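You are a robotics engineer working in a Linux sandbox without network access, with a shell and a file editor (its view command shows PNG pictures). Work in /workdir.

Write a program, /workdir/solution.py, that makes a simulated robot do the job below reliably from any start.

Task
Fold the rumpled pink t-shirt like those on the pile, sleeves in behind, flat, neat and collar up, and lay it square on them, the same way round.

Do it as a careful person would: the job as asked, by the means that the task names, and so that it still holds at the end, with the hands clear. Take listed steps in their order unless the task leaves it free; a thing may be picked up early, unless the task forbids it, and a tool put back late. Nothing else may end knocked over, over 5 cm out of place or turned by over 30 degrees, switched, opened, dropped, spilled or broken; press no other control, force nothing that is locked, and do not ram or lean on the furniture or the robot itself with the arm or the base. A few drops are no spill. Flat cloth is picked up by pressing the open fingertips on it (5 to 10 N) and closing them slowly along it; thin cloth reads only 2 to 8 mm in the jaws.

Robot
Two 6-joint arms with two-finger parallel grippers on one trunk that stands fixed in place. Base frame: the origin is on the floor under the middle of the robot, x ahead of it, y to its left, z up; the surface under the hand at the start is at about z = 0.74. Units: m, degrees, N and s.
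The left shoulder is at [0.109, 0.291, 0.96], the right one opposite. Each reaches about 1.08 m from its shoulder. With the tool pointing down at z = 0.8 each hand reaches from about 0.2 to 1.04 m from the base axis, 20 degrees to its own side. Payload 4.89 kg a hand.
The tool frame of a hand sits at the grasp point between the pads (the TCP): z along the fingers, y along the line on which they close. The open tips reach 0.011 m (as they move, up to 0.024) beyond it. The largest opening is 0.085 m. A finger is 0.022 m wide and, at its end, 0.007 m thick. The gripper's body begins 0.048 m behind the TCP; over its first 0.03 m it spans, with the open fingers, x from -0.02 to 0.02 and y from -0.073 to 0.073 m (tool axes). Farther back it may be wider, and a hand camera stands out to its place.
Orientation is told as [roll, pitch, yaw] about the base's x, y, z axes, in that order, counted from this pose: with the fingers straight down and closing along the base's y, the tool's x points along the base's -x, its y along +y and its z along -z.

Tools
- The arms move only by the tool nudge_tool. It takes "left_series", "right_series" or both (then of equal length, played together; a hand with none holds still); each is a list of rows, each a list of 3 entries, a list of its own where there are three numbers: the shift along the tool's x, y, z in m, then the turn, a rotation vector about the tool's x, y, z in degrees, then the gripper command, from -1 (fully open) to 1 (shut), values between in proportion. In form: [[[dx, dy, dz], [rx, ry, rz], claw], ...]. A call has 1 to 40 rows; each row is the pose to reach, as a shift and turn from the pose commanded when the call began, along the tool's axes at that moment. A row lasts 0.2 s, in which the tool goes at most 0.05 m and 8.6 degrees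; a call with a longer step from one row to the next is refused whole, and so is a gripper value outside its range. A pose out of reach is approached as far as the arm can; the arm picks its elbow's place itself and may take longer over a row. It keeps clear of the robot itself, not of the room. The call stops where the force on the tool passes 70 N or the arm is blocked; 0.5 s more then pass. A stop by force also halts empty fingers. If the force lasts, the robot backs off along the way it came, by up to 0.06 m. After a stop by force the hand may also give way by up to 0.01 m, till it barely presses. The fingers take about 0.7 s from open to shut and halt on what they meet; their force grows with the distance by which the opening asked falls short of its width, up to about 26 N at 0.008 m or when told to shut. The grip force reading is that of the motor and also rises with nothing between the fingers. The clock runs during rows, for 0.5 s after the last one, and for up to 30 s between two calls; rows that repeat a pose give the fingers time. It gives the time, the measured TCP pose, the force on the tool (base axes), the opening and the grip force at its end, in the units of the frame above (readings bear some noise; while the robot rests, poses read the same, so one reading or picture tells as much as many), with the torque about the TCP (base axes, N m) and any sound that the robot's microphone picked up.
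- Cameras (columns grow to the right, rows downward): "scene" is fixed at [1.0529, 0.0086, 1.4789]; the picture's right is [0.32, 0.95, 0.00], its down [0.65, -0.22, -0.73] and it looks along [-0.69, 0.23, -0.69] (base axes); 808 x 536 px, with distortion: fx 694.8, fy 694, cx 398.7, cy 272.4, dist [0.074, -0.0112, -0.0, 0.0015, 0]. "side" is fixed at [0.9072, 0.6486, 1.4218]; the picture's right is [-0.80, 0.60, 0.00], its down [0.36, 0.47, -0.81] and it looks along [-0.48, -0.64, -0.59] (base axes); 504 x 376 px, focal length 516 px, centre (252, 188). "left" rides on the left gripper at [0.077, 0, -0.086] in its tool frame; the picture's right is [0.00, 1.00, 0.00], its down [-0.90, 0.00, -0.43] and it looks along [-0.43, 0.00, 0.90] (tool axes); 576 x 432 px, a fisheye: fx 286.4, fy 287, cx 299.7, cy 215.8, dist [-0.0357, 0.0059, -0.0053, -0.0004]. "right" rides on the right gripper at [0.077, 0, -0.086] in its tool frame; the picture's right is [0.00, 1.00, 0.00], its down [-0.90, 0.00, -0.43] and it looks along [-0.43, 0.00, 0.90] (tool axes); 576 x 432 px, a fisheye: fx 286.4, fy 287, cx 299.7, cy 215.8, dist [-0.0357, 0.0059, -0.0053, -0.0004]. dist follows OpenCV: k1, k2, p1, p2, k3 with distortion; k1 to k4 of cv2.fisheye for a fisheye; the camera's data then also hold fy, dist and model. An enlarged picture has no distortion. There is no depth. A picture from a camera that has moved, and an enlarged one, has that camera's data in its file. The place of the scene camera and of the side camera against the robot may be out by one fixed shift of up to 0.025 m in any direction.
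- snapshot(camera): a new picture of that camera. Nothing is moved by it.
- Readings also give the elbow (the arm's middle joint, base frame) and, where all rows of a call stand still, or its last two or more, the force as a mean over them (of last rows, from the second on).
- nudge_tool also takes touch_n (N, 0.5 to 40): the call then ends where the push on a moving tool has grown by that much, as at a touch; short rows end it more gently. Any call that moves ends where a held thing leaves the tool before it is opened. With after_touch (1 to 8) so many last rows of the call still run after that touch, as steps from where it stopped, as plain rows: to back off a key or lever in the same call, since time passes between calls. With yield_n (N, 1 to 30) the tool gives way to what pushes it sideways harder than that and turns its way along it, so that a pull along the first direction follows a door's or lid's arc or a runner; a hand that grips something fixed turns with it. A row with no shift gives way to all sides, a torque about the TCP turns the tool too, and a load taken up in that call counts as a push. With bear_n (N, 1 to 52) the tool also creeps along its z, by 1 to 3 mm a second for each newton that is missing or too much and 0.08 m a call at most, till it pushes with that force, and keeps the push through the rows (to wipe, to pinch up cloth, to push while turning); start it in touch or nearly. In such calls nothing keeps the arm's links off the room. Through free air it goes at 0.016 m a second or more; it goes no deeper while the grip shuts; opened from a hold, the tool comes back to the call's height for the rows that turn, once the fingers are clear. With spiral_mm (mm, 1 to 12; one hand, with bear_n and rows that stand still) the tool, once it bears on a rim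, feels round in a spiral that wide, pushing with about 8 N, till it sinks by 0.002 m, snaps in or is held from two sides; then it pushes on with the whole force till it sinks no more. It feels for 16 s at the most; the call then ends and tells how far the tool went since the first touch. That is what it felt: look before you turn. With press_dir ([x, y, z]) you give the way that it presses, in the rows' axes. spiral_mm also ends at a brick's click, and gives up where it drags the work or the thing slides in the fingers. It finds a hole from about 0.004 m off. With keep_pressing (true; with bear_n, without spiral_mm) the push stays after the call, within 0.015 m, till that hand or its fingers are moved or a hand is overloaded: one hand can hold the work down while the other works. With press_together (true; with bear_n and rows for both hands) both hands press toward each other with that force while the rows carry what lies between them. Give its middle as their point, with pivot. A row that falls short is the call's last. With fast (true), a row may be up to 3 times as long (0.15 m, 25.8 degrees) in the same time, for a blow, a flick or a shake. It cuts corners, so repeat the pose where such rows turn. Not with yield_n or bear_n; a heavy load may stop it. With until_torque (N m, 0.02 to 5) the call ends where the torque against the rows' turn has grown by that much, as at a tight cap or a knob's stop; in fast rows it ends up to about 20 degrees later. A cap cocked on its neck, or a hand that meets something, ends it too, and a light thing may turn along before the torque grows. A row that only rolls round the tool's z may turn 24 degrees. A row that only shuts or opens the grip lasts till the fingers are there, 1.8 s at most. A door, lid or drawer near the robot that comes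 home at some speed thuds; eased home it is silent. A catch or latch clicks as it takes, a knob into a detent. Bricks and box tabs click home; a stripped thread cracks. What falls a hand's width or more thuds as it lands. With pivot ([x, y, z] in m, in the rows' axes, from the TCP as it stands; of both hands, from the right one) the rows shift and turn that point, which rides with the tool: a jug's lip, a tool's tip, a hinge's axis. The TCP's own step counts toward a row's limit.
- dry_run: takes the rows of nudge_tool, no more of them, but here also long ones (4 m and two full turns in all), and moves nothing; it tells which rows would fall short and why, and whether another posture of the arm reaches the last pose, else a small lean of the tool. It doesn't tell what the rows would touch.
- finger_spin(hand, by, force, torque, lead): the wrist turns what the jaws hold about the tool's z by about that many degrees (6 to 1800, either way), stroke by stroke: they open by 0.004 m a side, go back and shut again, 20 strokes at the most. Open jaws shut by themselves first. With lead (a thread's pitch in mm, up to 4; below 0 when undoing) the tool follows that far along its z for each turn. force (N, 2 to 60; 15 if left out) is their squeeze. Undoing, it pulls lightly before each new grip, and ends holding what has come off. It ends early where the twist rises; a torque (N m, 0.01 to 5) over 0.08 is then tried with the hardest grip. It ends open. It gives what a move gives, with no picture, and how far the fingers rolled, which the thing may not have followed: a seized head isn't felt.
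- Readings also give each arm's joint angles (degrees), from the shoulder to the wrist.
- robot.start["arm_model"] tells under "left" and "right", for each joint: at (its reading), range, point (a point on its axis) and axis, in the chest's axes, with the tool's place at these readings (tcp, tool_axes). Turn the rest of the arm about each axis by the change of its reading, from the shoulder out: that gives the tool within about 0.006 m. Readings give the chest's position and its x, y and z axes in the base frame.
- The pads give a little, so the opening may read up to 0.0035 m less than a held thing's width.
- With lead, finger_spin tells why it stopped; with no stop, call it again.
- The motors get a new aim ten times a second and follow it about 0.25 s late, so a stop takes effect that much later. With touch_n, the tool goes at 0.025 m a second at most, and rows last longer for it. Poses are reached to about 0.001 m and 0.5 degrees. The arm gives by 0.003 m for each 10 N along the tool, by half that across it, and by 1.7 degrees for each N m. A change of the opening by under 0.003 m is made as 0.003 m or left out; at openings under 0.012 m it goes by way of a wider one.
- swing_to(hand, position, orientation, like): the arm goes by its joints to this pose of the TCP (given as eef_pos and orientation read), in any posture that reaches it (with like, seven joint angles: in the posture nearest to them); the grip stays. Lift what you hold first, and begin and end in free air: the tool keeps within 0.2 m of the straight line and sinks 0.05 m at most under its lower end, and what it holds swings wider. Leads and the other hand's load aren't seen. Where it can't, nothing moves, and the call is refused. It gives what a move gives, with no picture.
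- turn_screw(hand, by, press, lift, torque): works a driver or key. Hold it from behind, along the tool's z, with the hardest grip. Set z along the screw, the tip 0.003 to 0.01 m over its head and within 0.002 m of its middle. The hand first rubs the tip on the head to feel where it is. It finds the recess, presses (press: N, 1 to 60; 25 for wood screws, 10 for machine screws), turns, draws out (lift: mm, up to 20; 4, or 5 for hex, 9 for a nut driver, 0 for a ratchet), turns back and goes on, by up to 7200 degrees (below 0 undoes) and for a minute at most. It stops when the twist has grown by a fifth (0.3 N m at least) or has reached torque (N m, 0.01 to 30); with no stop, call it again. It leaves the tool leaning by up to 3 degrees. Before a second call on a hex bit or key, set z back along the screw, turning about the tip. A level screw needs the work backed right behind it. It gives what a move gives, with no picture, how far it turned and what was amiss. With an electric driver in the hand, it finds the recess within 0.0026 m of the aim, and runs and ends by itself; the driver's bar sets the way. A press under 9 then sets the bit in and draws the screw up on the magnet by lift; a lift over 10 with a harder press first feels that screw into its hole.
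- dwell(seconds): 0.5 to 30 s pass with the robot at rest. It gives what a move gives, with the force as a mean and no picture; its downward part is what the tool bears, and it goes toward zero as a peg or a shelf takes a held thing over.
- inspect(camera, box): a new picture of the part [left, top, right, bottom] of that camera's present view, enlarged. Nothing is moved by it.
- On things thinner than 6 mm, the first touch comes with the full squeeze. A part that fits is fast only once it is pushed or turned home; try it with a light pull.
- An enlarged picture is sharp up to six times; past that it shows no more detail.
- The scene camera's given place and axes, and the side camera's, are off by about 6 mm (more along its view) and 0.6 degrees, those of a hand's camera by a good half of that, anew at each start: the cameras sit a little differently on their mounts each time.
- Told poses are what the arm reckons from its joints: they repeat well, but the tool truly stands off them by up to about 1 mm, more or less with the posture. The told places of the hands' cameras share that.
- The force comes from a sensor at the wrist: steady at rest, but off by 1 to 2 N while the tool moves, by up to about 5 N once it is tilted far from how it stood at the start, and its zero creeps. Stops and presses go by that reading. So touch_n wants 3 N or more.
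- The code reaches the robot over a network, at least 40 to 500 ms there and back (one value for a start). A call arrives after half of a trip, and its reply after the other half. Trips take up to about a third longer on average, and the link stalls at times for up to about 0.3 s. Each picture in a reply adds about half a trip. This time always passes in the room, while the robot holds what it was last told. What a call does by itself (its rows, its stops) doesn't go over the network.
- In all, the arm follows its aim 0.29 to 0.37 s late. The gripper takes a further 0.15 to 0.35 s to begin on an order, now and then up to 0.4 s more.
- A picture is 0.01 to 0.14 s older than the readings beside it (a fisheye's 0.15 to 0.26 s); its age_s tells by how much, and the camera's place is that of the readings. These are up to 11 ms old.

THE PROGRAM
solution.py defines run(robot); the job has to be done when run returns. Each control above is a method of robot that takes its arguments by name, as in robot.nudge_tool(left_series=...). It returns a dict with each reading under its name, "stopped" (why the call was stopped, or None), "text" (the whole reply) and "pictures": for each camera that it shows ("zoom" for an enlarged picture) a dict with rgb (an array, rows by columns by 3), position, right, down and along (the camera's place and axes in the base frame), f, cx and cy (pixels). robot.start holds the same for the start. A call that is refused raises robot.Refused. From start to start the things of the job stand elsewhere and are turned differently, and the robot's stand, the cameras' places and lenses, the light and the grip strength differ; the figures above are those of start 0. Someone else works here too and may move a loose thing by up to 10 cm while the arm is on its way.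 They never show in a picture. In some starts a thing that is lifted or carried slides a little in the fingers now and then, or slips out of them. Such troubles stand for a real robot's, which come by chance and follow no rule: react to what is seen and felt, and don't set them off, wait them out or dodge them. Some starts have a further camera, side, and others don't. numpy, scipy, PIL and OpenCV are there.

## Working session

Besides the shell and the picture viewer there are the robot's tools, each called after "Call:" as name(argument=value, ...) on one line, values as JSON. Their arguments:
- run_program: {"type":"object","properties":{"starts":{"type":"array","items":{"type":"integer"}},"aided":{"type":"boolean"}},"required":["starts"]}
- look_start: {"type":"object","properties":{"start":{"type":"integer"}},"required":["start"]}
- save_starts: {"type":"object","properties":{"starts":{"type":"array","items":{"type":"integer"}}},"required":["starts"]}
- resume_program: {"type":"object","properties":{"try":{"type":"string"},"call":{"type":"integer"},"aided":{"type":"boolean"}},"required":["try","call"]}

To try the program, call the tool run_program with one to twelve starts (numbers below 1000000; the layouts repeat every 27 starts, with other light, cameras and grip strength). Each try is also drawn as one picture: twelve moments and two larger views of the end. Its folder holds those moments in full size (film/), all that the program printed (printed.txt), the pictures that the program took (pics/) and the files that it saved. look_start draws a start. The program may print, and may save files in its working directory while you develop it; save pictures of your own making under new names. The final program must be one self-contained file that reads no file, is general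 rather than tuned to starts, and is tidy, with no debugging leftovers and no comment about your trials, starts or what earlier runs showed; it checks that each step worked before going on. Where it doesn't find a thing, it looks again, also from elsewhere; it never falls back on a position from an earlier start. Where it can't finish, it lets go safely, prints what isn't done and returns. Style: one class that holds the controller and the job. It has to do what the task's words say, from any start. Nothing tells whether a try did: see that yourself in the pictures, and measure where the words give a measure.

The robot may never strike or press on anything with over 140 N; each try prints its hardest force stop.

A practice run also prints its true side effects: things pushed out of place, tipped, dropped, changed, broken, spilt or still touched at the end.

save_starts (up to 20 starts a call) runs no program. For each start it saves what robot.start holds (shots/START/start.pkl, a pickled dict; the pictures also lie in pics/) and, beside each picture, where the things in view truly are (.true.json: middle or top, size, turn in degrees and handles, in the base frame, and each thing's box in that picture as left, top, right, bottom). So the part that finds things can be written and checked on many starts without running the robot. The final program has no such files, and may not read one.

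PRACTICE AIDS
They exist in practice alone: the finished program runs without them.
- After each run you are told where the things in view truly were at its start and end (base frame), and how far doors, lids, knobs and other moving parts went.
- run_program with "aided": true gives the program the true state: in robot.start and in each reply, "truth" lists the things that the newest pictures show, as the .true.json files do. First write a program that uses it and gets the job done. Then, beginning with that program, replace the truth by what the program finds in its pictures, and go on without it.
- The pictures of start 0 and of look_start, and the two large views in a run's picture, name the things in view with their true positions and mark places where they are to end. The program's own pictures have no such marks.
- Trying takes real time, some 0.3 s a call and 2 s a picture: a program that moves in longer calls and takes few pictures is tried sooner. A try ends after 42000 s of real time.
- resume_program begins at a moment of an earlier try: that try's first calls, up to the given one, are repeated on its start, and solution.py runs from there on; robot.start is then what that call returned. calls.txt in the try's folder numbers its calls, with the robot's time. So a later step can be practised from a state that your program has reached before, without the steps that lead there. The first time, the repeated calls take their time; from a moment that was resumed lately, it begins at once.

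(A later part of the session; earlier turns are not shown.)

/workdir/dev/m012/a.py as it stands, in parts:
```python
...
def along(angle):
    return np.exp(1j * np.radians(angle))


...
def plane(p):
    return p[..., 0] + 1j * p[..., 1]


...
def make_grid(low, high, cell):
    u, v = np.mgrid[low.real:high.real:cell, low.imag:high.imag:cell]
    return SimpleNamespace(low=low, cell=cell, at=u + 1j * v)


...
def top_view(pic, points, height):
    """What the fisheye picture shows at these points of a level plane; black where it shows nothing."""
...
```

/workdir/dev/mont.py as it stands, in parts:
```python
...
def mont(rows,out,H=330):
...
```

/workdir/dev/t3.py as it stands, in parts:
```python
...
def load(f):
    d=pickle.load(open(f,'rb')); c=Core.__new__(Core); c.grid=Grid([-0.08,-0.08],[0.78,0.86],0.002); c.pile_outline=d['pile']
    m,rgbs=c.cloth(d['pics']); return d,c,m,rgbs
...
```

Call:
run_program(starts=[0,1,2,3,4,5,11,14,16,21,22,24], aided=true)

```text
start 0: the program ran to its end; ended at 245 s after 132 calls; force stops 0; side effects: none; picture: runs/012_start0/film.png
truly, at the start (base frame, m): pink t-shirt middle [0.562, 0.148, 0.77], its own corners (two of the hem, then the upper outer ends) [[0.533, 0.171, 0.741], [0.562, 0.222, 0.742], [0.531, 0.193, 0.763], [0.594, 0.137, 0.741]], the middle of its top edge [0.615, 0.196, 0.742], 21% lying open; folded pink t-shirt middle [0.6, 0.517, 0.771], turned -88.0 degrees; folded pink t-shirt middle [0.599, 0.509, 0.75], turned -91.0 degrees; star pane middle [0.797, 0.547, 0.798], turned 90.0 degrees; house pane middle [0.797, 0.663, 0.798], turned 90.0 degrees; moon pane middle [0.883, 0.547, 0.798], turned 90.0 degrees; pane rack middle [0.84, 0.605, 0.751], turned 90.0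 degrees; tree pane middle [0.883, 0.663, 0.798], turned 90.0 degrees
truly, at the end (base frame, m): pink t-shirt middle [0.597, 0.525, 0.796], its own corners (two of the hem, then the upper outer ends) [[0.688, 0.589, 0.792], [0.671, 0.485, 0.793], [0.653, 0.535, 0.79], [0.612, 0.524, 0.796]], the middle of its top edge [0.714, 0.533, 0.783], 31% lying open; folded pink t-shirt middle [0.6, 0.517, 0.771], turned -88.0 degrees; folded pink t-shirt middle [0.599, 0.509, 0.75], turned -91.0 degrees; star pane middle [0.797, 0.547, 0.798], turned 90.0 degrees; house pane middle [0.797, 0.663, 0.798], turned 90.0 degrees; moon pane middle [0.883, 0.547, 0.798], turned 90.0 degrees; pane rack middle [0.84, 0.605, 0.751], turned 90.0 degrees; tree pane middle [0.883, 0.663, 0.798], turned 90.0 degrees

start 1: the program ran to its end; ended at 270 s after 131 calls; force stops 0; side effects: none; picture: runs/012_start1/film.png
truly, at the start (base frame, m): pink t-shirt middle [0.712, 0.228, 0.77], its own corners (two of the hem, then the upper outer ends) [[0.676, 0.232, 0.741], [0.672, 0.291, 0.742], [0.662, 0.25, 0.763], [0.746, 0.236, 0.741]], the middle of its top edge [0.731, 0.298, 0.743], 21% lying open; folded pink t-shirt middle [0.668, 0.578, 0.771], turned -78.0 degrees; folded pink t-shirt middle [0.67, 0.576, 0.75], turned -81.0 degrees; star pane middle [0.847, 0.597, 0.798], turned 90.0 degrees; house pane middle [0.847, 0.713, 0.798], turned 90.0 degrees
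truly, at the end (base frame, m): pink t-shirt middle [0.662, 0.576, 0.803], its own corners (two of the hem, then the upper outer ends) [[0.729, 0.611, 0.791], [0.751, 0.553, 0.793], [0.691, 0.575, 0.815], [0.659, 0.602, 0.801]], the middle of its top edge [0.752, 0.592, 0.783], 25% lying open; folded pink t-shirt middle [0.668, 0.578, 0.771], turned -78.0 degrees; folded pink t-shirt middle [0.67, 0.576, 0.75], turned -81.0 degrees; star pane middle [0.853, 0.597, 0.798], turned 90.0 degrees; house pane middle [0.847, 0.713, 0.798], turned 90.0 degrees; moon pane middle [0.933, 0.597, 0.798], turned 90.0 degrees; pane rack middle [0.89, 0.655, 0.751], turned 90.0 degrees; tree pane middle [0.933, 0.713, 0.798], turned 90.0 degrees

start 2: the program ran to its end; ended at 239 s after 132 calls; force stops 0; side effects: none; picture: runs/012_start2/film.png
truly, at the start (base frame, m): pink t-shirt middle [0.709, -0.049, 0.77], its own corners (two of the hem, then the upper outer ends) [[0.673, -0.044, 0.741], [0.673, 0.015, 0.742], [0.66, -0.025, 0.763], [0.743, -0.044, 0.741]], the middle of its top edge [0.731, 0.019, 0.743], 21% lying open; folded pink t-shirt middle [0.725, 0.391, 0.771], turned -94.0 degrees; folded pink t-shirt middle [0.723, 0.379, 0.75], turned -97.0 degrees; star pane middle [0.897, 0.397, 0.798], turned 90.0 degrees
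truly, at the end (base frame, m): pink t-shirt middle [0.717, 0.395, 0.798], its own corners (two of the hem, then the upper outer ends) [[0.814, 0.455, 0.81], [0.792, 0.341, 0.795], [0.769, 0.407, 0.802], [0.723, 0.391, 0.787]], the middle of its top edge [0.83, 0.398, 0.787], 29% lying open; folded pink t-shirt middle [0.725, 0.391, 0.771], turned -94.0 degrees; star pane middle [0.897, 0.397, 0.798], turned 90.0 degrees; folded pink t-shirt middle [0.723, 0.379, 0.75], turned -97.0 degrees; house pane middle [0.897, 0.513, 0.798], turned 90.0 degrees; moon pane middle [0.983, 0.397, 0.798], turned 90.0 degrees; pane rack middle [0.94, 0.455, 0.751], turned 90.0 degrees; tree pane middle [0.983, 0.513, 0.798], turned 90.0 degrees; leaflet middle [0.646, 0.72, 0.873], turned 90.0 degrees

start 3: the program ran to its end; ended at 280 s after 131 calls; force stops 0; side effects: none; picture: runs/012_start3/film.png
truly, at the start (base frame, m): pink t-shirt middle [0.442, 0.066, 0.77], its own corners (two of the hem, then the upper outer ends) [[0.41, 0.084, 0.741], [0.43, 0.139, 0.742], [0.405, 0.106, 0.763], [0.475, 0.059, 0.741]], the middle of its top edge [0.487, 0.121, 0.743], 21% lying open; star pane middle [0.647, 0.397, 0.798], turned 90.0 degrees; folded pink t-shirt middle [0.459, 0.304, 0.771], turned -105.0 degrees; moon pane middle [0.733, 0.397, 0.798], turned 90.0 degrees; folded pink t-shirt middle [0.455, 0.295, 0.75], turned -107.0 degrees; house pane middle [0.647, 0.513, 0.798], turned 90.0 degrees; pane rack middle [0.69, 0.455, 0.751], turned 90.0 degrees; tree pane middle [0.733, 0.513, 0.798], turned 90.0 degrees
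truly, at the end (base frame, m): pink t-shirt middle [0.435, 0.309, 0.797], its own corners (two of the hem, then the upper outer ends) [[0.527, 0.321, 0.795], [0.472, 0.218, 0.8], [0.48, 0.331, 0.806], [0.437, 0.3, 0.787]], the middle of its top edge [0.548, 0.28, 0.784], 28% lying open; folded pink t-shirt middle [0.459, 0.304, 0.771], turned -105.0 degrees; folded pink t-shirt middle [0.455, 0.295, 0.75], turned -107.0 degrees; star pane middle [0.647, 0.397, 0.798], turned 90.0 degrees; moon pane middle [0.733, 0.397, 0.798], turned 90.0 degrees; house pane middle [0.647, 0.513, 0.798], turned 90.0 degrees; pane rack middle [0.69, 0.455, 0.751], turned 90.0 degrees

start 4: the program ran to its end; ended at 207 s after 106 calls; force stops 0; side effects: none; picture: runs/012_start4/film.png
truly, at the start (base frame, m): pink t-shirt middle [0.657, -0.172, 0.77], its own corners (two of the hem, then the upper outer ends) [[0.621, -0.172, 0.741], [0.611, -0.114, 0.742], [0.605, -0.155, 0.763], [0.69, -0.161, 0.741]], the middle of its top edge [0.668, -0.101, 0.743], 21% lying open; folded pink t-shirt middle [0.67, 0.176, 0.771], turned -92.0 degrees; folded pink t-shirt middle [0.668, 0.166, 0.75], turned -94.0 degrees; star pane middle [0.847, 0.197, 0.798], turned 90.0 degrees
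truly, at the end (base frame, m): pink t-shirt middle [0.686, 0.182, 0.801], its own corners (two of the hem, then the upper outer ends) [[0.752, 0.236, 0.783], [0.745, 0.181, 0.788], [0.721, 0.134, 0.797], [0.714, 0.202, 0.801]], the middle of its top edge [0.788, 0.17, 0.771], 26% lying open; folded pink t-shirt middle [0.67, 0.176, 0.771], turned -92.0 degrees; folded pink t-shirt middle [0.668, 0.166, 0.75], turned -94.0 degrees; star pane middle [0.854, 0.197, 0.798], turned 90.0 degrees; house pane middle [0.847, 0.313, 0.798], turned 90.0 degrees; moon pane middle [0.933, 0.197, 0.798], turned 90.0 degrees; pane rack middle [0.89, 0.255, 0.751], turned 90.0 degrees; tree pane middle [0.933, 0.313, 0.798], turned 90.0 degrees

start 5: the program ran to its end; ended at 259 s after 132 calls; force stops 0; side effects: none; picture: runs/012_start5/film.png
truly, at the start (base frame, m): pink t-shirt middle [0.425, -0.061, 0.77], its own corners (two of the hem, then the upper outer ends) [[0.392, -0.044, 0.741], [0.41, 0.012, 0.742], [0.386, -0.023, 0.763], [0.459, -0.066, 0.741]], the middle of its top edge [0.467, -0.003, 0.743], 21% lying open; moon pane middle [0.683, 0.347, 0.798], turned 90.0 degrees; star pane middle [0.597, 0.347, 0.798], turned 90.0 degrees; pane rack middle [0.64, 0.405, 0.751], turned 90.0 degrees; tree pane middle [0.683, 0.463, 0.798], turned 90.0 degrees; house pane middle [0.597, 0.463, 0.798], turned 90.0 degrees; folded pink t-shirt middle [0.381, 0.322, 0.771], turned -89.0 degrees; folded pink t-shirt middle [0.38, 0.314, 0.75], turned -92.0 degrees
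truly, at the end (base frame, m): pink t-shirt middle [0.366, 0.331, 0.795], its own corners (two of the hem, then the upper outer ends) [[0.447, 0.363, 0.797], [0.449, 0.276, 0.786], [0.412, 0.354, 0.797], [0.397, 0.308, 0.787]], the middle of its top edge [0.489, 0.337, 0.783], 30% lying open; folded pink t-shirt middle [0.377, 0.325, 0.771], turned -91.0 degrees; folded pink t-shirt middle [0.376, 0.316, 0.75], turned -93.0 degrees; star pane middle [0.597, 0.347, 0.798], turned 90.0 degrees; house pane middle [0.597, 0.463, 0.798], turned 90.0 degrees; moon pane middle [0.683, 0.347, 0.798], turned 90.0 degrees; pane rack middle [0.64, 0.405, 0.751], turned 90.0 degrees; tree pane middle [0.683, 0.463, 0.798], turned 90.0 degrees

start 11: the program ran to its end; ended at 229 s after 121 calls; force stops 0; side effects: none; picture: runs/012_start11/film.png
truly, at the start (base frame, m): pink t-shirt middle [0.425, -0.154, 0.77], its own corners (two of the hem, then the upper outer ends) [[0.398, -0.129, 0.741], [0.43, -0.08, 0.742], [0.398, -0.106, 0.763], [0.456, -0.168, 0.741]], the middle of its top edge [0.481, -0.11, 0.743], 21% lying open; star pane middle [0.597, 0.247, 0.798], turned 90.0 degrees; moon pane middle [0.683, 0.247, 0.798], turned 90.0 degrees; folded pink t-shirt middle [0.405, 0.195, 0.771], turned -75.0 degrees; folded pink t-shirt middle [0.407, 0.193, 0.75], turned -77.0 degrees; pane rack middle [0.64, 0.305, 0.751], turned 90.0 degrees; house pane middle [0.597, 0.363, 0.798], turned 90.0 degrees; tree pane middle [0.683, 0.363, 0.798], turned 90.0 degrees
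truly, at the end (base frame, m): pink t-shirt middle [0.387, 0.194, 0.801], its own corners (two of the hem, then the upper outer ends) [[0.456, 0.243, 0.797], [0.459, 0.187, 0.786], [0.446, 0.226, 0.82], [0.418, 0.242, 0.802]], the middle of its top edge [0.488, 0.193, 0.806], 25% lying open; folded pink t-shirt middle [0.405, 0.195, 0.771], turned -75.0 degrees; folded pink t-shirt middle [0.407, 0.193, 0.75], turned -77.0 degrees; star pane middle [0.597, 0.247, 0.798], turned 90.0 degrees; house pane middle [0.597, 0.363, 0.798], turned 90.0 degrees; moon pane middle [0.683, 0.247, 0.798], turned 90.0 degrees; pane rack middle [0.64, 0.305, 0.751], turned 90.0 degrees; tree pane middle [0.683, 0.363, 0.798], turned 90.0 degrees

start 14: the program ran to its end; ended at 246 s after 132 calls; force stops 0; side effects: none; picture: runs/012_start14/film.png
truly, at the start (base frame, m): pink t-shirt middle [0.797, 0.055, 0.77], its own corners (two of the hem, then the upper outer ends) [[0.761, 0.053, 0.741], [0.748, 0.11, 0.742], [0.744, 0.069, 0.763], [0.829, 0.068, 0.741]], the middle of its top edge [0.805, 0.126, 0.743], 21% lying open; folded pink t-shirt middle [0.758, 0.369, 0.771], turned -91.0 degrees; folded pink t-shirt middle [0.757, 0.359, 0.75], turned -94.0 degrees; star pane middle [0.947, 0.447, 0.798], turned 90.0 degrees; house pane middle [0.947, 0.563, 0.798], turned 90.0 degrees; moon pane middle [1.033, 0.447, 0.798], turned 90.0 degrees; pane rack middle [0.99, 0.505, 0.751], turned 90.0 degrees; tree pane middle [1.033, 0.563, 0.798], turned 90.0 degrees
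truly, at the end (base frame, m): pink t-shirt middle [0.763, 0.374, 0.798], its own corners (two of the hem, then the upper outer ends) [[0.851, 0.416, 0.792], [0.837, 0.319, 0.793], [0.792, 0.394, 0.806], [0.784, 0.378, 0.801]], the middle of its top edge [0.875, 0.382, 0.781], 29% lying open; folded pink t-shirt middle [0.758, 0.369, 0.771], turned -91.0 degrees; folded pink t-shirt middle [0.757, 0.359, 0.75], turned -94.0 degrees; star pane middle [0.947, 0.447, 0.798], turned 90.0 degrees; moon pane middle [1.033, 0.447, 0.798], turned 90.0 degrees; house pane middle [0.947, 0.563, 0.798], turned 90.0 degrees; pane rack middle [0.99, 0.505, 0.751], turned 90.0 degrees; tree pane middle [1.033, 0.563, 0.798], turned 90.0 degrees

start 16: the program ran to its end; ended at 224 s after 104 calls; force stops 0; side effects: none; picture: runs/012_start16/film.png
truly, at the start (base frame, m): pink t-shirt middle [0.638, 0.015, 0.77], its own corners (two of the hem, then the upper outer ends) [[0.632, 0.051, 0.741], [0.687, 0.071, 0.742], [0.645, 0.07, 0.763], [0.655, -0.014, 0.741]], the middle of its top edge [0.71, 0.017, 0.743], 21% lying open; folded pink t-shirt middle [0.817, 0.256, 0.771], turned -130.0 degrees; folded pink t-shirt middle [0.815, 0.25, 0.75], turned -132.0 degrees; star pane middle [1.021, 0.177, 0.798], turned 45.0 degrees
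truly, at the end (base frame, m): pink t-shirt middle [0.599, -0.085, 0.745], its own corners (two of the hem, then the upper outer ends) [[0.847, -0.098, 0.757], [0.662, -0.299, 0.762], [0.42, -0.198, 0.741], [0.606, 0.138, 0.755]], the middle of its top edge [0.44, 0.038, 0.744], 85% lying open; moon pane middle [1.082, 0.116, 0.798], turned 45.0 degrees; star pane middle [1.021, 0.177, 0.798], turned 45.0 degrees; folded pink t-shirt middle [0.817, 0.256, 0.771], turned -130.0 degrees; folded pink t-shirt middle [0.815, 0.25, 0.75], turned -132.0 degrees; pane rack middle [1.092, 0.187, 0.751], turned 45.0 degrees
Starting again, as the shirt could not be spread flat

start 21: the program ran to its end; ended at 240 s after 132 calls; force stops 0; side effects: none; picture: runs/012_start21/film.png
truly, at the start (base frame, m): pink t-shirt middle [0.684, 0.192, 0.77], its own corners (two of the hem, then the upper outer ends) [[0.652, 0.209, 0.741], [0.671, 0.265, 0.742], [0.646, 0.231, 0.763], [0.718, 0.186, 0.741]], the middle of its top edge [0.728, 0.249, 0.742], 21% lying open; folded pink t-shirt middle [0.728, 0.44, 0.771], turned -84.0 degrees; folded pink t-shirt middle [0.73, 0.435, 0.75], turned -87.0 degrees
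truly, at the end (base frame, m): pink t-shirt middle [0.726, 0.442, 0.801], its own corners (two of the hem, then the upper outer ends) [[0.809, 0.489, 0.783], [0.792, 0.453, 0.786], [0.785, 0.454, 0.799], [0.742, 0.463, 0.806]], the middle of its top edge [0.83, 0.45, 0.783], 25% lying open; folded pink t-shirt middle [0.728, 0.441, 0.771], turned -86.0 degrees; folded pink t-shirt middle [0.73, 0.435, 0.75], turned -87.0 degrees; star pane middle [0.897, 0.547, 0.798], turned 90.0 degrees; moon pane middle [0.983, 0.547, 0.798], turned 90.0 degrees; house pane middle [0.897, 0.663, 0.798], turned 90.0 degrees; pane rack middle [0.94, 0.605, 0.751], turned 90.0 degrees; tree pane middle [0.983, 0.663, 0.798], turned 90.0 degrees

start 22: the program ran to its end; ended at 271 s after 131 calls; force stops 0; side effects: none; picture: runs/012_start22/film.png
truly, at the start (base frame, m): pink t-shirt middle [0.332, 0.07, 0.77], its own corners (two of the hem, then the upper outer ends) [[0.298, 0.083, 0.741], [0.31, 0.141, 0.742], [0.29, 0.104, 0.763], [0.366, 0.069, 0.741]], the middle of its top edge [0.368, 0.132, 0.743], 21% lying open; moon pane middle [0.633, 0.397, 0.798], turned 90.0 degrees; star pane middle [0.547, 0.397, 0.798], turned 90.0 degrees; tree pane middle [0.633, 0.513, 0.798], turned 90.0 degrees; house pane middle [0.547, 0.513, 0.798], turned 90.0 degrees; pane rack middle [0.59, 0.455, 0.751], turned 90.0 degrees; folded pink t-shirt middle [0.346, 0.346, 0.771], turned -90.0 degrees; folded pink t-shirt middle [0.345, 0.336, 0.75], turned -93.0 degrees
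truly, at the end (base frame, m): pink t-shirt middle [0.322, 0.352, 0.797], its own corners (two of the hem, then the upper outer ends) [[0.396, 0.391, 0.803], [0.402, 0.283, 0.787], [0.354, 0.387, 0.806], [0.332, 0.379, 0.789]], the middle of its top edge [0.441, 0.363, 0.783], 29% lying open; folded pink t-shirt middle [0.346, 0.346, 0.771], turned -90.0 degrees; folded pink t-shirt middle [0.345, 0.336, 0.75], turned -93.0 degrees; star pane middle [0.547, 0.397, 0.798], turned 90.0 degrees; house pane middle [0.547, 0.513, 0.798], turned 90.0 degrees; moon pane middle [0.633, 0.397, 0.798], turned 90.0 degrees; pane rack middle [0.59, 0.455, 0.751], turned 90.0 degrees; tree pane middle [0.633, 0.513, 0.798], turned 90.0 degrees

start 24: the program ran to its end; ended at 264 s after 132 calls; force stops 0; side effects: none; picture: runs/012_start24/film.png
truly, at the start (base frame, m): pink t-shirt middle [0.651, 0.125, 0.77], its own corners (two of the hem, then the upper outer ends) [[0.624, 0.149, 0.741], [0.656, 0.199, 0.742], [0.624, 0.172, 0.763], [0.682, 0.111, 0.741]], the middle of its top edge [0.707, 0.17, 0.743], 21% lying open; folded pink t-shirt middle [0.596, 0.478, 0.771], turned -82.0 degrees; folded pink t-shirt middle [0.598, 0.475, 0.75], turned -85.0 degrees; star pane middle [0.797, 0.547, 0.798], turned 90.0 degrees; house pane middle [0.797, 0.663, 0.798], turned 90.0 degrees; moon pane middle [0.883, 0.547, 0.798], turned 90.0 degrees; pane rack middle [0.84, 0.605, 0.751], turned 90.0 degrees; tree pane middle [0.883, 0.663, 0.798], turned 90.0 degrees
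truly, at the end (base frame, m): pink t-shirt middle [0.601, 0.479, 0.803], its own corners (two of the hem, then the upper outer ends) [[0.661, 0.499, 0.785], [0.628, 0.408, 0.79], [0.652, 0.509, 0.804], [0.614, 0.496, 0.803]], the middle of its top edge [0.695, 0.483, 0.783], 25% lying open; folded pink t-shirt middle [0.596, 0.478, 0.771], turned -82.0 degrees; folded pink t-shirt middle [0.598, 0.475, 0.75], turned -85.0 degrees; star pane middle [0.797, 0.547, 0.798], turned 90.0 degrees; moon pane middle [0.883, 0.547, 0.798], turned 90.0 degrees; house pane middle [0.797, 0.663, 0.798], turned 90.0 degrees; pane rack middle [0.84, 0.605, 0.751], turned 90.0 degrees; tree pane middle [0.883, 0.663, 0.798], turned 90.0 degrees
```

```bash
cd /workdir && R="runs/012_start0 runs/012_start2 runs/012_start3 runs/012_start5 runs/012_start14 runs/012_start22 runs/012_start1 runs/012_start4 runs/012_start11 runs/012_start21 runs/012_start24"; cat dev/last.py; python3 dev/last.py $R; for r in $R; do echo $r; grep -h "excess\|   side\|packet\|beyond\|hands\|FAILED\|PILE" $r/log.txt | cut -c1-170; done
```

```text
import sys,glob; sys.path.insert(0,'/workdir/dev'); from mont import mont
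import cv2
def crop(f,a,b,c,d):
    im=cv2.imread(f)[a:b,c:d].copy(); im=cv2.resize(im,None,fx=2,fy=2,interpolation=cv2.INTER_CUBIC); cv2.putText(im,f.split('_start')[-1][:8],(2,16),0,.6,(0,255,255)); return im
ims=[crop(sorted(glob.glob(d+'/k*pile.jpg'))[-1],55,225,60,220) for d in sys.argv[1:] if glob.glob(d+'/k*pile.jpg')]
mont([ims[:6],ims[6:]],'/workdir/pics/a.png',340)
runs/012_start0
   excess 0.011 tip (0.242+0.317j) [0.091, 0.096, 0.098, 0.099, 0.1, 0.104, 0.103, 0.105, 0.105, 0.104]
   side -1 [0.089, 0.094, 0.095, 0.097, 0.099, 0.102, 0.103, 0.103, 0.105, 0.102]
   excess 0.006 tip (0.239+0.327j) [0.083, 0.086, 0.09, 0.092, 0.091, 0.093, 0.094, 0.096, 0.099, 0.1]
   side 1 [0.081, 0.086, 0.088, 0.092, 0.093, 0.097, 0.098, 0.102, 0.105, 0.104]
packet (0.2251+0.2536j) axis 1.9 size 0.219 0.200 extent 0.222 0.211
   hands 2 lean 45
beyond 0.030 (0.024+0.009j)
runs/012_start2
   excess 0.010 tip (0.242+0.32j) [0.083, 0.089, 0.096, 0.096, 0.096, 0.102, 0.103, 0.105, 0.105, 0.104]
   side -1 [0.087, 0.093, 0.096, 0.096, 0.1, 0.101, 0.102, 0.103, 0.105, 0.106]
   excess 0.002 tip (0.235+0.323j) [0.079, 0.083, 0.085, 0.086, 0.087, 0.088, 0.09, 0.094, 0.098, 0.097]
   side 1 [0.077, 0.083, 0.085, 0.087, 0.089, 0.09, 0.092, 0.096, 0.1, 0.099]
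packet (0.2204+0.3262j) axis 3.1 size 0.227 0.196 extent 0.230 0.211
   hands 2 lean 45
beyond 0.032 (0.01+0.007j)
runs/012_start3
   excess 0.020 tip (0.243+0.328j) [0.093, 0.096, 0.097, 0.102, 0.105, 0.106, 0.109, 0.111, 0.116, 0.114]
   side -1 [0.091, 0.093, 0.095, 0.094, 0.097, 0.098, 0.099, 0.1, 0.1, 0.096]
   excess 0.001 tip (0.225+0.325j) [0.073, 0.076, 0.079, 0.081, 0.084, 0.087, 0.089, 0.094, 0.097, 0.092]
   side 1 [0.075, 0.08, 0.081, 0.083, 0.086, 0.089, 0.091, 0.094, 0.097, 0.096]
packet (0.3271+0.2457j) axis 3.3 size 0.215 0.197 extent 0.218 0.203
   hands 2 lean 0
beyond 0.013 (0.003+0.003j)
runs/012_start5
   excess 0.003 tip (0.237+0.319j) [0.083, 0.086, 0.089, 0.09, 0.091, 0.095, 0.096, 0.097, 0.099, 0.097]
   side -1 [0.084, 0.088, 0.089, 0.091, 0.092, 0.095, 0.097, 0.098, 0.1, 0.099]
   excess 0.008 tip (0.237+0.324j) [0.083, 0.087, 0.089, 0.09, 0.091, 0.094, 0.096, 0.099, 0.104, 0.096]
   side 1 [0.084, 0.089, 0.09, 0.09, 0.091, 0.094, 0.097, 0.099, 0.104, 0.1]
packet (0.3633+0.3376j) axis 3.0 size 0.216 0.195 extent 0.218 0.203
   hands 2 lean 15
beyond 0.025 (0.014+0.009j)
runs/012_start14
   excess 0.014 tip (0.239+0.322j) [0.084, 0.089, 0.093, 0.095, 0.096, 0.098, 0.101, 0.105, 0.108, 0.108]
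   side -1 [0.086, 0.09, 0.093, 0.095, 0.096, 0.095, 0.097, 0.099, 0.101, 0.1]
   excess 0.007 tip (0.22+0.309j) [0.069, 0.076, 0.079, 0.083, 0.086, 0.087, 0.09, 0.098, 0.103, 0.102]
   side 1 [0.071, 0.074, 0.077, 0.081, 0.084, 0.085, 0.088, 0.096, 0.101, 0.104]
packet (0.2132+0.2747j) axis 2.8 size 0.215 0.190 extent 0.218 0.207
   hands 2 lean 45
beyond 0.028 (0.021+0.016j)
runs/012_start22
   excess 0.019 tip (0.238+0.324j) [0.087, 0.091, 0.09, 0.094, 0.099, 0.104, 0.106, 0.111, 0.114, 0.113]
   side -1 [0.086, 0.089, 0.088, 0.089, 0.088, 0.09, 0.095, 0.099, 0.102, 0.101]
   excess 0.000 tip (0.238+0.326j) [0.088, 0.089, 0.092, 0.092, 0.091, 0.091, 0.092, 0.093, 0.096, 0.092]
   side 1 [0.088, 0.091, 0.092, 0.092, 0.091, 0.091, 0.092, 0.095, 0.096, 0.092]
packet (0.4125+0.2943j) axis 3.6 size 0.213 0.188 extent 0.218 0.200
   hands 2 lean 15
beyond 0.022 (-0.004+0.009j)
runs/012_start1
   excess 0.005 tip (0.225+0.317j) [0.092, 0.096, 0.094, 0.096, 0.097, 0.098, 0.101, 0.101, 0.101, 0.099]
   side -1 [0.091, 0.093, 0.095, 0.097, 0.099, 0.102, 0.102, 0.103, 0.104, 0.103]
   excess -0.004 tip (0.227+0.313j) [0.067, 0.071, 0.076, 0.081, 0.083, 0.083, 0.086, 0.089, 0.092, 0.091]
   side 1 [0.073, 0.075, 0.078, 0.081, 0.084, 0.085, 0.088, 0.091, 0.094, 0.092]
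packet (0.2259+0.2447j) axis 1.6 size 0.223 0.196 extent 0.225 0.201
   hands 1 lean 45
beyond 0.013 (0.017+0.006j)
runs/012_start4
   excess -0.002 tip (0.209+0.314j) [0.086, 0.083, 0.079, 0.076, 0.07, 0.077, 0.082, 0.087, 0.091, 0.094]
   side -1 [0.084, 0.081, 0.079, 0.076, 0.074, 0.075, 0.08, 0.086, 0.091, 0.094]
   excess -0.001 tip (0.233+0.328j) [0.088, 0.091, 0.092, 0.09, 0.091, 0.093, 0.092, 0.095, 0.095, 0.094]
   side 1 [0.09, 0.095, 0.096, 0.096, 0.095, 0.097, 0.096, 0.099, 0.101, 0.098]
packet (0.2204+0.3508j) axis 3.4 size 0.215 0.182 extent 0.218 0.198
   hands 1 lean 45
beyond 0.042 (0.032-0.012j)
runs/012_start11
   excess 0.007 tip (0.245+0.322j) [0.082, 0.084, 0.086, 0.088, 0.09, 0.091, 0.095, 0.098, 0.101, 0.104]
   side -1 [0.085, 0.086, 0.088, 0.089, 0.09, 0.091, 0.094, 0.097, 0.1, 0.102]
   excess 0.012 tip (0.207+0.324j) [0.076, 0.079, 0.083, 0.085, 0.087, 0.09, 0.092, 0.1, 0.105, 0.109]
   side 1 [0.076, 0.079, 0.083, 0.085, 0.085, 0.086, 0.088, 0.094, 0.099, 0.103]
packet (0.375+0.2906j) axis 4.2 size 0.218 0.183 extent 0.221 0.206
   hands 1 lean 30
beyond 0.009 (-0.003+0.012j)
runs/012_start21
   excess 0.021 tip (0.202+0.334j) [0.084, 0.087, 0.091, 0.094, 0.097, 0.101, 0.104, 0.109, 0.115, 0.118]
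   side -1 [0.08, 0.081, 0.083, 0.084, 0.085, 0.085, 0.088, 0.093, 0.099, 0.1]
   excess -0.003 tip (0.211+0.309j) [0.058, 0.061, 0.064, 0.068, 0.071, 0.072, 0.075, 0.081, 0.09, 0.093]
   side 1 [0.064, 0.069, 0.072, 0.075, 0.077, 0.08, 0.083, 0.089, 0.094, 0.097]
packet (0.2223+0.2596j) axis -0.2 size 0.223 0.176 extent 0.225 0.200
   hands 1 lean 45
beyond 0.015 (0.015-0.007j)
runs/012_start24
   excess 0.008 tip (0.243+0.316j) [0.089, 0.094, 0.096, 0.097, 0.097, 0.098, 0.101, 0.103, 0.104, 0.104]
   side -1 [0.091, 0.094, 0.098, 0.097, 0.098, 0.1, 0.101, 0.103, 0.106, 0.106]
   excess 0.002 tip (0.223+0.315j) [0.075, 0.076, 0.077, 0.079, 0.082, 0.084, 0.087, 0.091, 0.098, 0.096]
   side 1 [0.075, 0.076, 0.079, 0.081, 0.084, 0.086, 0.089, 0.093, 0.098, 0.098]
packet (0.2299+0.2508j) axis -0.9 size 0.220 0.190 extent 0.222 0.204
   hands 1 lean 45
beyond 0.032 (0.021+0.006j)
```

View /workdir/pics/a.png

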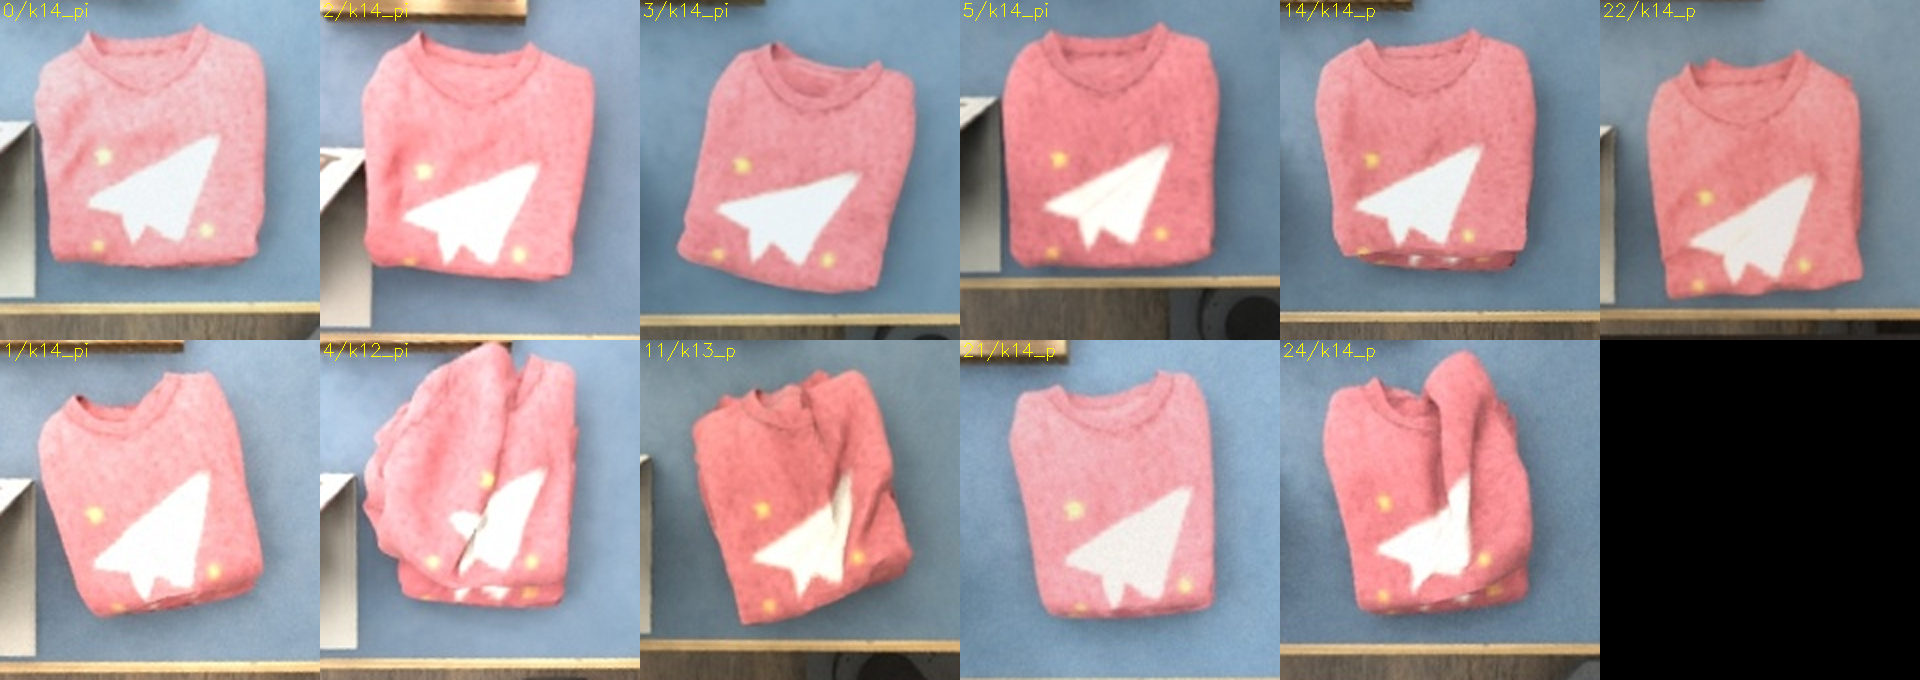

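```bash
cd /workdir && python3 - <<'E'
import pickle,glob,numpy as np
d=pickle.load(open(sorted(glob.glob('runs/012_start0/k*.pkl'))[-1],'rb'))
for t in d['truth']:
    if 'shirt' in t['name']: print(t)
E
ls runs/012_start0 runs/012_start0/film; grep -n "put_on\|pile" runs/012_start0/log.txt | cut -c1-200 | tail -22
```

```text
{'name': 'pink t-shirt', 'centre': [0.597, 0.525, 0.796], 'corners': [[0.7, 0.424, 0.786], [0.684, 0.627, 0.79], [0.499, 0.613, 0.811], [0.502, 0.431, 0.812]], 'top_z': 0.819, 'own_corners': [[0.688, 0.589, 0.792], [0.671, 0.485, 0.793], [0.653, 0.535, 0.79], [0.612, 0.524, 0.796]], 'lies_open': 0.31, 'neck': [0.714, 0.533, 0.783]}
{'name': 'folded pink t-shirt', 'centre': [0.6, 0.517, 0.771], 'size': [0.189, 0.229, 0.021], 'yaw': -88.0, 'tilt': 0, 'foot_top_z': [0.761, 0.782]}
{'name': 'folded pink t-shirt', 'centre': [0.599, 0.509, 0.75], 'size': [0.189, 0.229, 0.021], 'yaw': -91.0, 'tilt': 0, 'foot_top_z': [0.738, 0.762]}
runs/012_start0:
calls.txt
film
film.png
k00_lay_flat.jpg
k00_lay_flat.pkl
k01_tip.jpg
k01_tip.pkl
k02_tip.jpg
k02_tip.pkl
k03_lay_flat.jpg
k03_lay_flat.pkl
k04_lay_flat.jpg
k04_lay_flat.pkl
k05_lift_by_hem.jpg
k05_lift_by_hem.pkl
k06_lay_flat.jpg
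k06_lay_flat.pkl
k07_lay_flat.jpg
k07_lay_flat.pkl
k08_crease.jpg
k08_crease.pkl
k09_fold_side.jpg
k09_fold_side.pkl
k10_crease.jpg
k10_crease.pkl
k11_fold_side.jpg
k11_fold_side.pkl
k12_pile.jpg
k12_pile.pkl
k13_put_on_pile.jpg
k13_put_on_pile.pkl
k14_pile.jpg
k14_pile.pkl
log.txt
pics
printed.txt
s03_054_spread.jpg
s03_059_spread.jpg
s03_063_spread.jpg
s04_078_spread.jpg
s04_082_spread.jpg
s04_086_spread.jpg
s05_101_spread.jpg
s05_104_spread.jpg
s05_108_spread.jpg
s06_123_spread.jpg
s06_126_spread.jpg
s06_130_spread.jpg
s07_145_spread.jpg
s07_148_spread.jpg
s07_153_spread.jpg
s08_168_fold_over.jpg
s10_187_fold_over.jpg
s12_205_fold_over.jpg
s14_228_put_on_pile.jpg
s14_233_put_on_pile.jpg
s14_237_put_on_pile.jpg
s14_239_release.jpg
solution.py

runs/012_start0/film:
00_0s.png
01_26s.png
02_52s.png
03_69s.png
04_87s.png
05_104s.png
06_121s.png
07_140s.png
08_163s.png
09_188s.png
10_229s.png
11_245s.png
3:table [ 0.44  -0.184  0.74 ] 0.0 heap (0.121+0.335j) pile (0.147+0.702j) span 0.596 near 0.012 mid 0.260
115:put_on_pile/find_pile  t=210.2 r=4744 n=6 | 0.173 0.669 0.316 -8 -5 0 F0 w85.1 | 0.029 0.186 0.093 72 11 -27 F0 w26.4 dev[0, 0, 0, 0] room 0.012#24  
116:  keep k12_pile 0.28 [[0.022, 0.269, 0.02], [0.023, 0.216, 0.016], [0.088, 0.283, 0.006], [0.118, 0.238, 0.013], [0.02, 0.257, 0.003]]
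117:pile (0.1583+0.7008j) axis 0.0 size 0.222 0.186 (0.09805067903668704+0.68962047591375j)
118:put_on_pile/touch_down t=212.9 r=4753 n=7 | 0.158 0.701 0.080 80 -13 23 F-1 w49.5 | 0.029 0.186 0.093 72 11 -27 F-1 w26.4 dev[0, 0, 0, 0] room 0.029#10  
119:put_on_pile/touch_down t=216.2 r=4764 n=14 | 0.159 0.701 0.039 80 -12 23 F-1 w49.5 | 0.029 0.186 0.093 72 11 -27 F0 w26.4 dev[0, 0, 0, 0] room -0.004#10 off 0.014 touch
120:put_on_pile/touch_down t=217.6 r=4770 n=3 | 0.158 0.701 0.250 80 -12 23 F-2 w49.5 | 0.029 0.186 0.093 72 11 -27 F0 w26.4 dev[0, 0, 0, 0] room 0.030#10  
121:pile top 0.038683567019549975
122:put_on_pile/look       t=220.0 r=4779 n=6 | 0.267 0.454 0.445 -8 -6 0 F-1 w85.1 | 0.250 0.063 0.448 8 -4 0 F1 w85.1 dev[0, 0, 0, 0] room 0.038#12  
123:  keep k13_put_on_pile 0.28 [[0.022, 0.269, 0.02], [0.023, 0.216, 0.016], [0.088, 0.283, 0.006], [0.118, 0.238, 0.013], [0.02, 0.257, 0.003]]
126:put_on_pile/pinch      t=223.2 r=4794 n=8 | 0.217 0.331 0.030 92 5 15 F-1 w56.4 | 0.221 0.176 0.030 92 30 15 F0 w56.4 dev[0, 0, 0, 0] room 0.031#24  
127:put_on_pile/pinch      t=225.9 r=4899 n=9 | 0.190 0.330 0.005 92 5 15 F8 w7.9 | 0.195 0.176 0.002 92 30 15 F3 w5.9 dev[0, 0, 0, 0] room 0.031#24 off 0.005 
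128:run/put_on_pile        t=228.3 r=4997 n=8 | 0.076 0.326 0.259 92 5 0 F-1 w7.3 | 0.083 0.170 0.262 92 30 1 F-0 w5.6 dev[0, 0, 0, 0] room 0.033#24 off 0.005 
130:run/put_on_pile        t=233.1 r=5153 n=16 | 0.267 0.780 0.237 90 5 -23 F0 w7.3 | 0.267 0.623 0.239 92 33 -45 F-0 w5.6 dev[0, 0, 0, 23] room 0.008#12  
131:run/put_on_pile        t=237.3 r=5308 n=14 | 0.087 0.778 0.068 100 13 -48 F1 w6.9 | 0.087 0.622 0.069 91 31 -45 F-0 w5.6 dev[0, 0, 11, 17] room 0.006#10  
132:put_on_pile/release    t=239.5 r=5374 n=5 | 0.041 0.778 0.138 108 18 -45 F1 w34.0 | 0.041 0.622 0.139 92 31 -45 F1 w33.7 dev[0, 0, 8, 1] room 0.008#10  
133:run/check_pile         t=242.1 r=5385 n=7 | 0.042 0.777 0.138 108 18 -45 F1 w34.0 | 0.250 0.064 0.449 8 -4 0 F0 w84.8 dev[1, 0, 1, 0] room 0.015#6  
134:check_pile/find_pile   t=244.5 r=5390 n=8 | 0.170 0.668 0.316 -8 -5 0 F0 w85.1 | 0.250 0.064 0.448 8 -4 0 F0 w84.8 dev[0, 0, 1, 0] room 0.012#10  
135:  keep k14_pile 0.31 [[0.248, 0.773, 0.052], [0.231, 0.669, 0.053], [0.213, 0.719, 0.05], [0.172, 0.708, 0.056], [0.274, 0.717, 0.043]]
136:pile (0.1642+0.7078j) axis 2.6 size 0.237 0.228 (0.12174845139022213+0.6987749772982508j)
```

View /workdir/runs/012_start0/film.png

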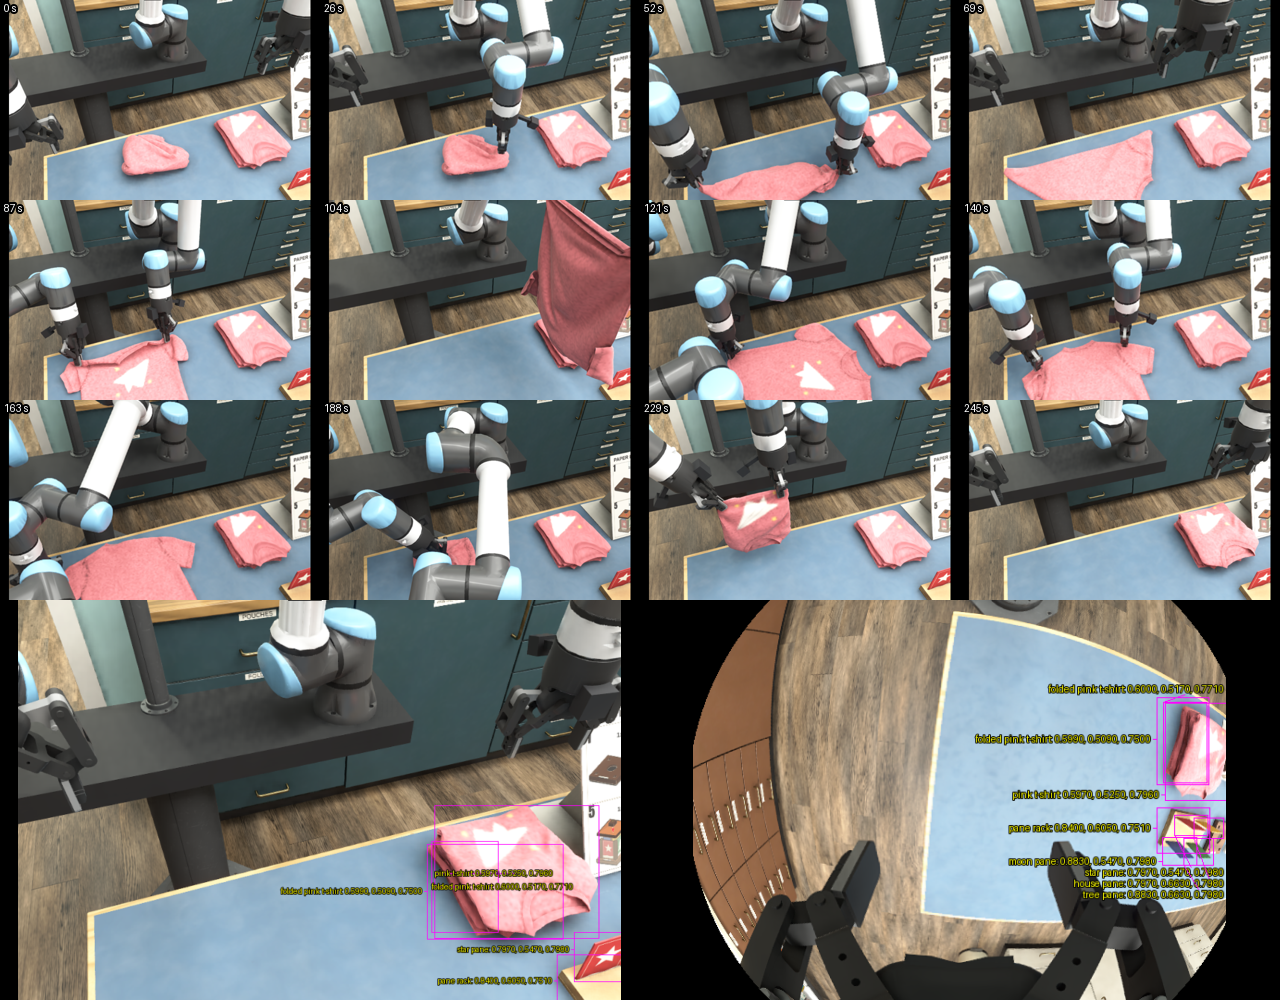

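```bash
cd /workdir && cat > dev/score.py <<'E'
import sys,pickle,glob,numpy as np
for r in sys.argv[1:]:
    fs=sorted(glob.glob(r+'/k*.pkl')); d=pickle.load(open(fs[-1],'rb'))
    if not d['truth'] or 'pile' not in fs[-1]: continue
    T=d['truth']; s=[t for t in T if t['name']=='pink t-shirt'][0]; p=max([t for t in T if t['name'].startswith('folded')],key=lambda t:t['centre'][2])
    c=complex(*p['centre'][:2]); a=np.exp(1j*np.radians(p['yaw']+90)); L=lambda q:(complex(*q[:2])-c)/a
    f=lambda q:'(%4d %4d %2d)'%(1000*L(q).real,1000*L(q).imag,1000*(q[2]-.782))
    cs=sorted(s['corners'],key=lambda q:np.angle(L(q)))
    print(r.split('start')[1].rjust(3),'c',f(s['centre']),'corn',*map(f,cs),'neck',f(s['neck']),'hem',*map(f,s['own_corners'][:2]),'top %d'%(1000*(s['top_z']-.782)))
E
python3 dev/score.py runs/012_start{0,2,3,5,14,22,1,21,4,11,24}
cat > dev/fin.py <<'E'
import sys,glob,pickle,numpy as np,cv2; sys.path.insert(0,'/workdir/dev'); from mont import mont; from stages import m
ims=[];ims2=[]
for r in sys.argv[1:]:
    fs=sorted(glob.glob(r+'/k*pile.pkl')); d=pickle.load(open(fs[-1],'rb')); T=d['truth']
    p=max([t for t in T if t['name'].startswith('folded')],key=lambda t:t['centre'][2])
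    c=m.plane((np.array(p['centre'])-d['origin'])@d['axes']); a=m.along(p['yaw']+90)/m.plane(d['axes'][:,0])
    g=m.make_grid(-.16-.14j,.16+.14j,.001)
    for f,h,out in ((fs[-1],.055,ims),([f for f in fs if 'put_on' not in f][0],.035,ims2)):
        pic=pickle.load(open(f,'rb'))['pics'][0]; im=m.top_view(pic,c+a*g.at,h).copy()
        for e,col in ((0,(0,255,0)),(15,(255,255,0)),(25,(255,0,0))):
            cv2.rectangle(im,(140-94-e,160-114-e),(140+94+e,160+114+e),col,1)
        im=im[::-1,::-1,::-1].copy(); cv2.putText(im,r.split('start')[1],(2,14),0,.5,(0,255,255)); out.append(im)
mont([ims[:6],ims[6:] or ims2[:6]],'/workdir/pics/a.png',360)
E
python3 dev/fin.py runs/012_start{0,2,3,5,14,22}
```

```text
  0 c (  -2    8 14) corn (-100  -82 30) (  96  -96  4) (  87  107  8) ( -97   99 29) neck ( 114   12  1) hem (  90   68 10) (  69  -34 11) top 36
  2 c (  -8    3 16) corn ( -97  -88 31) (  96  -95  7) (  91   90 22) (-103   84 27) neck ( 104   14  5) hem (  84   70 28) (  70  -45 13) top 44
  3 c ( -24   -1 15) corn (-102  -99 12) (  94  -83 13) (  74   82 12) (-116   79 20) neck (  92    0  2) hem (  61   34 13) (  34  -79 18) top 45
  5 c ( -11    5 13) corn ( -94  -89 24) ( 103  -86 10) ( 100   92  3) (-111   86 25) neck ( 111   13  1) hem (  69   39 15) (  72  -47  4) top 43
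 14 c (   4    5 16) corn ( -84  -87 24) ( 109  -83 11) (  84  108 16) ( -94   79 36) neck ( 116   15 -1) hem (  92   48 10) (  79  -48 11) top 41
 22 c ( -23    6 15) corn (-106  -91 30) (  84  -70  7) (  78   96  8) (-124   83 28) neck (  95   17  1) hem (  50   45 21) (  56  -63  5) top 37
  1 c (  -6    0 21) corn ( -94  -87 17) ( 101  -76 13) (  91   81  0) (-105   71  8) neck (  85   -3  1) hem (  66   19  9) (  75  -41 11) top 51
 21 c (  -1    1 19) corn (-100  -74 18) ( 108  -79  2) ( 102   83 16) ( -96   73 16) neck ( 102    1  1) hem (  84   42  1) (  64    7  4) top 45
  4 c (  15    6 19) corn ( -85  -75 16) ( 124  -81  5) ( 110   50 14) ( -58   99  2) neck ( 118   -1 -11) hem (  79   62  1) (  74    7  6) top 53
 11 c ( -17    3 19) corn ( -93  -84 15) (  89  -82  6) (  84   74  0) (-114   83 30) neck (  79  -23 24) hem (  61   33 15) (  50  -21  4) top 51
 24 c (   5    0 21) corn ( -75  -81 15) ( 116  -64 16) ( 104   80 11) ( -98   77 10) neck (  98   -8  1) hem (  67   11  3) (  21  -73  8) top 52
```

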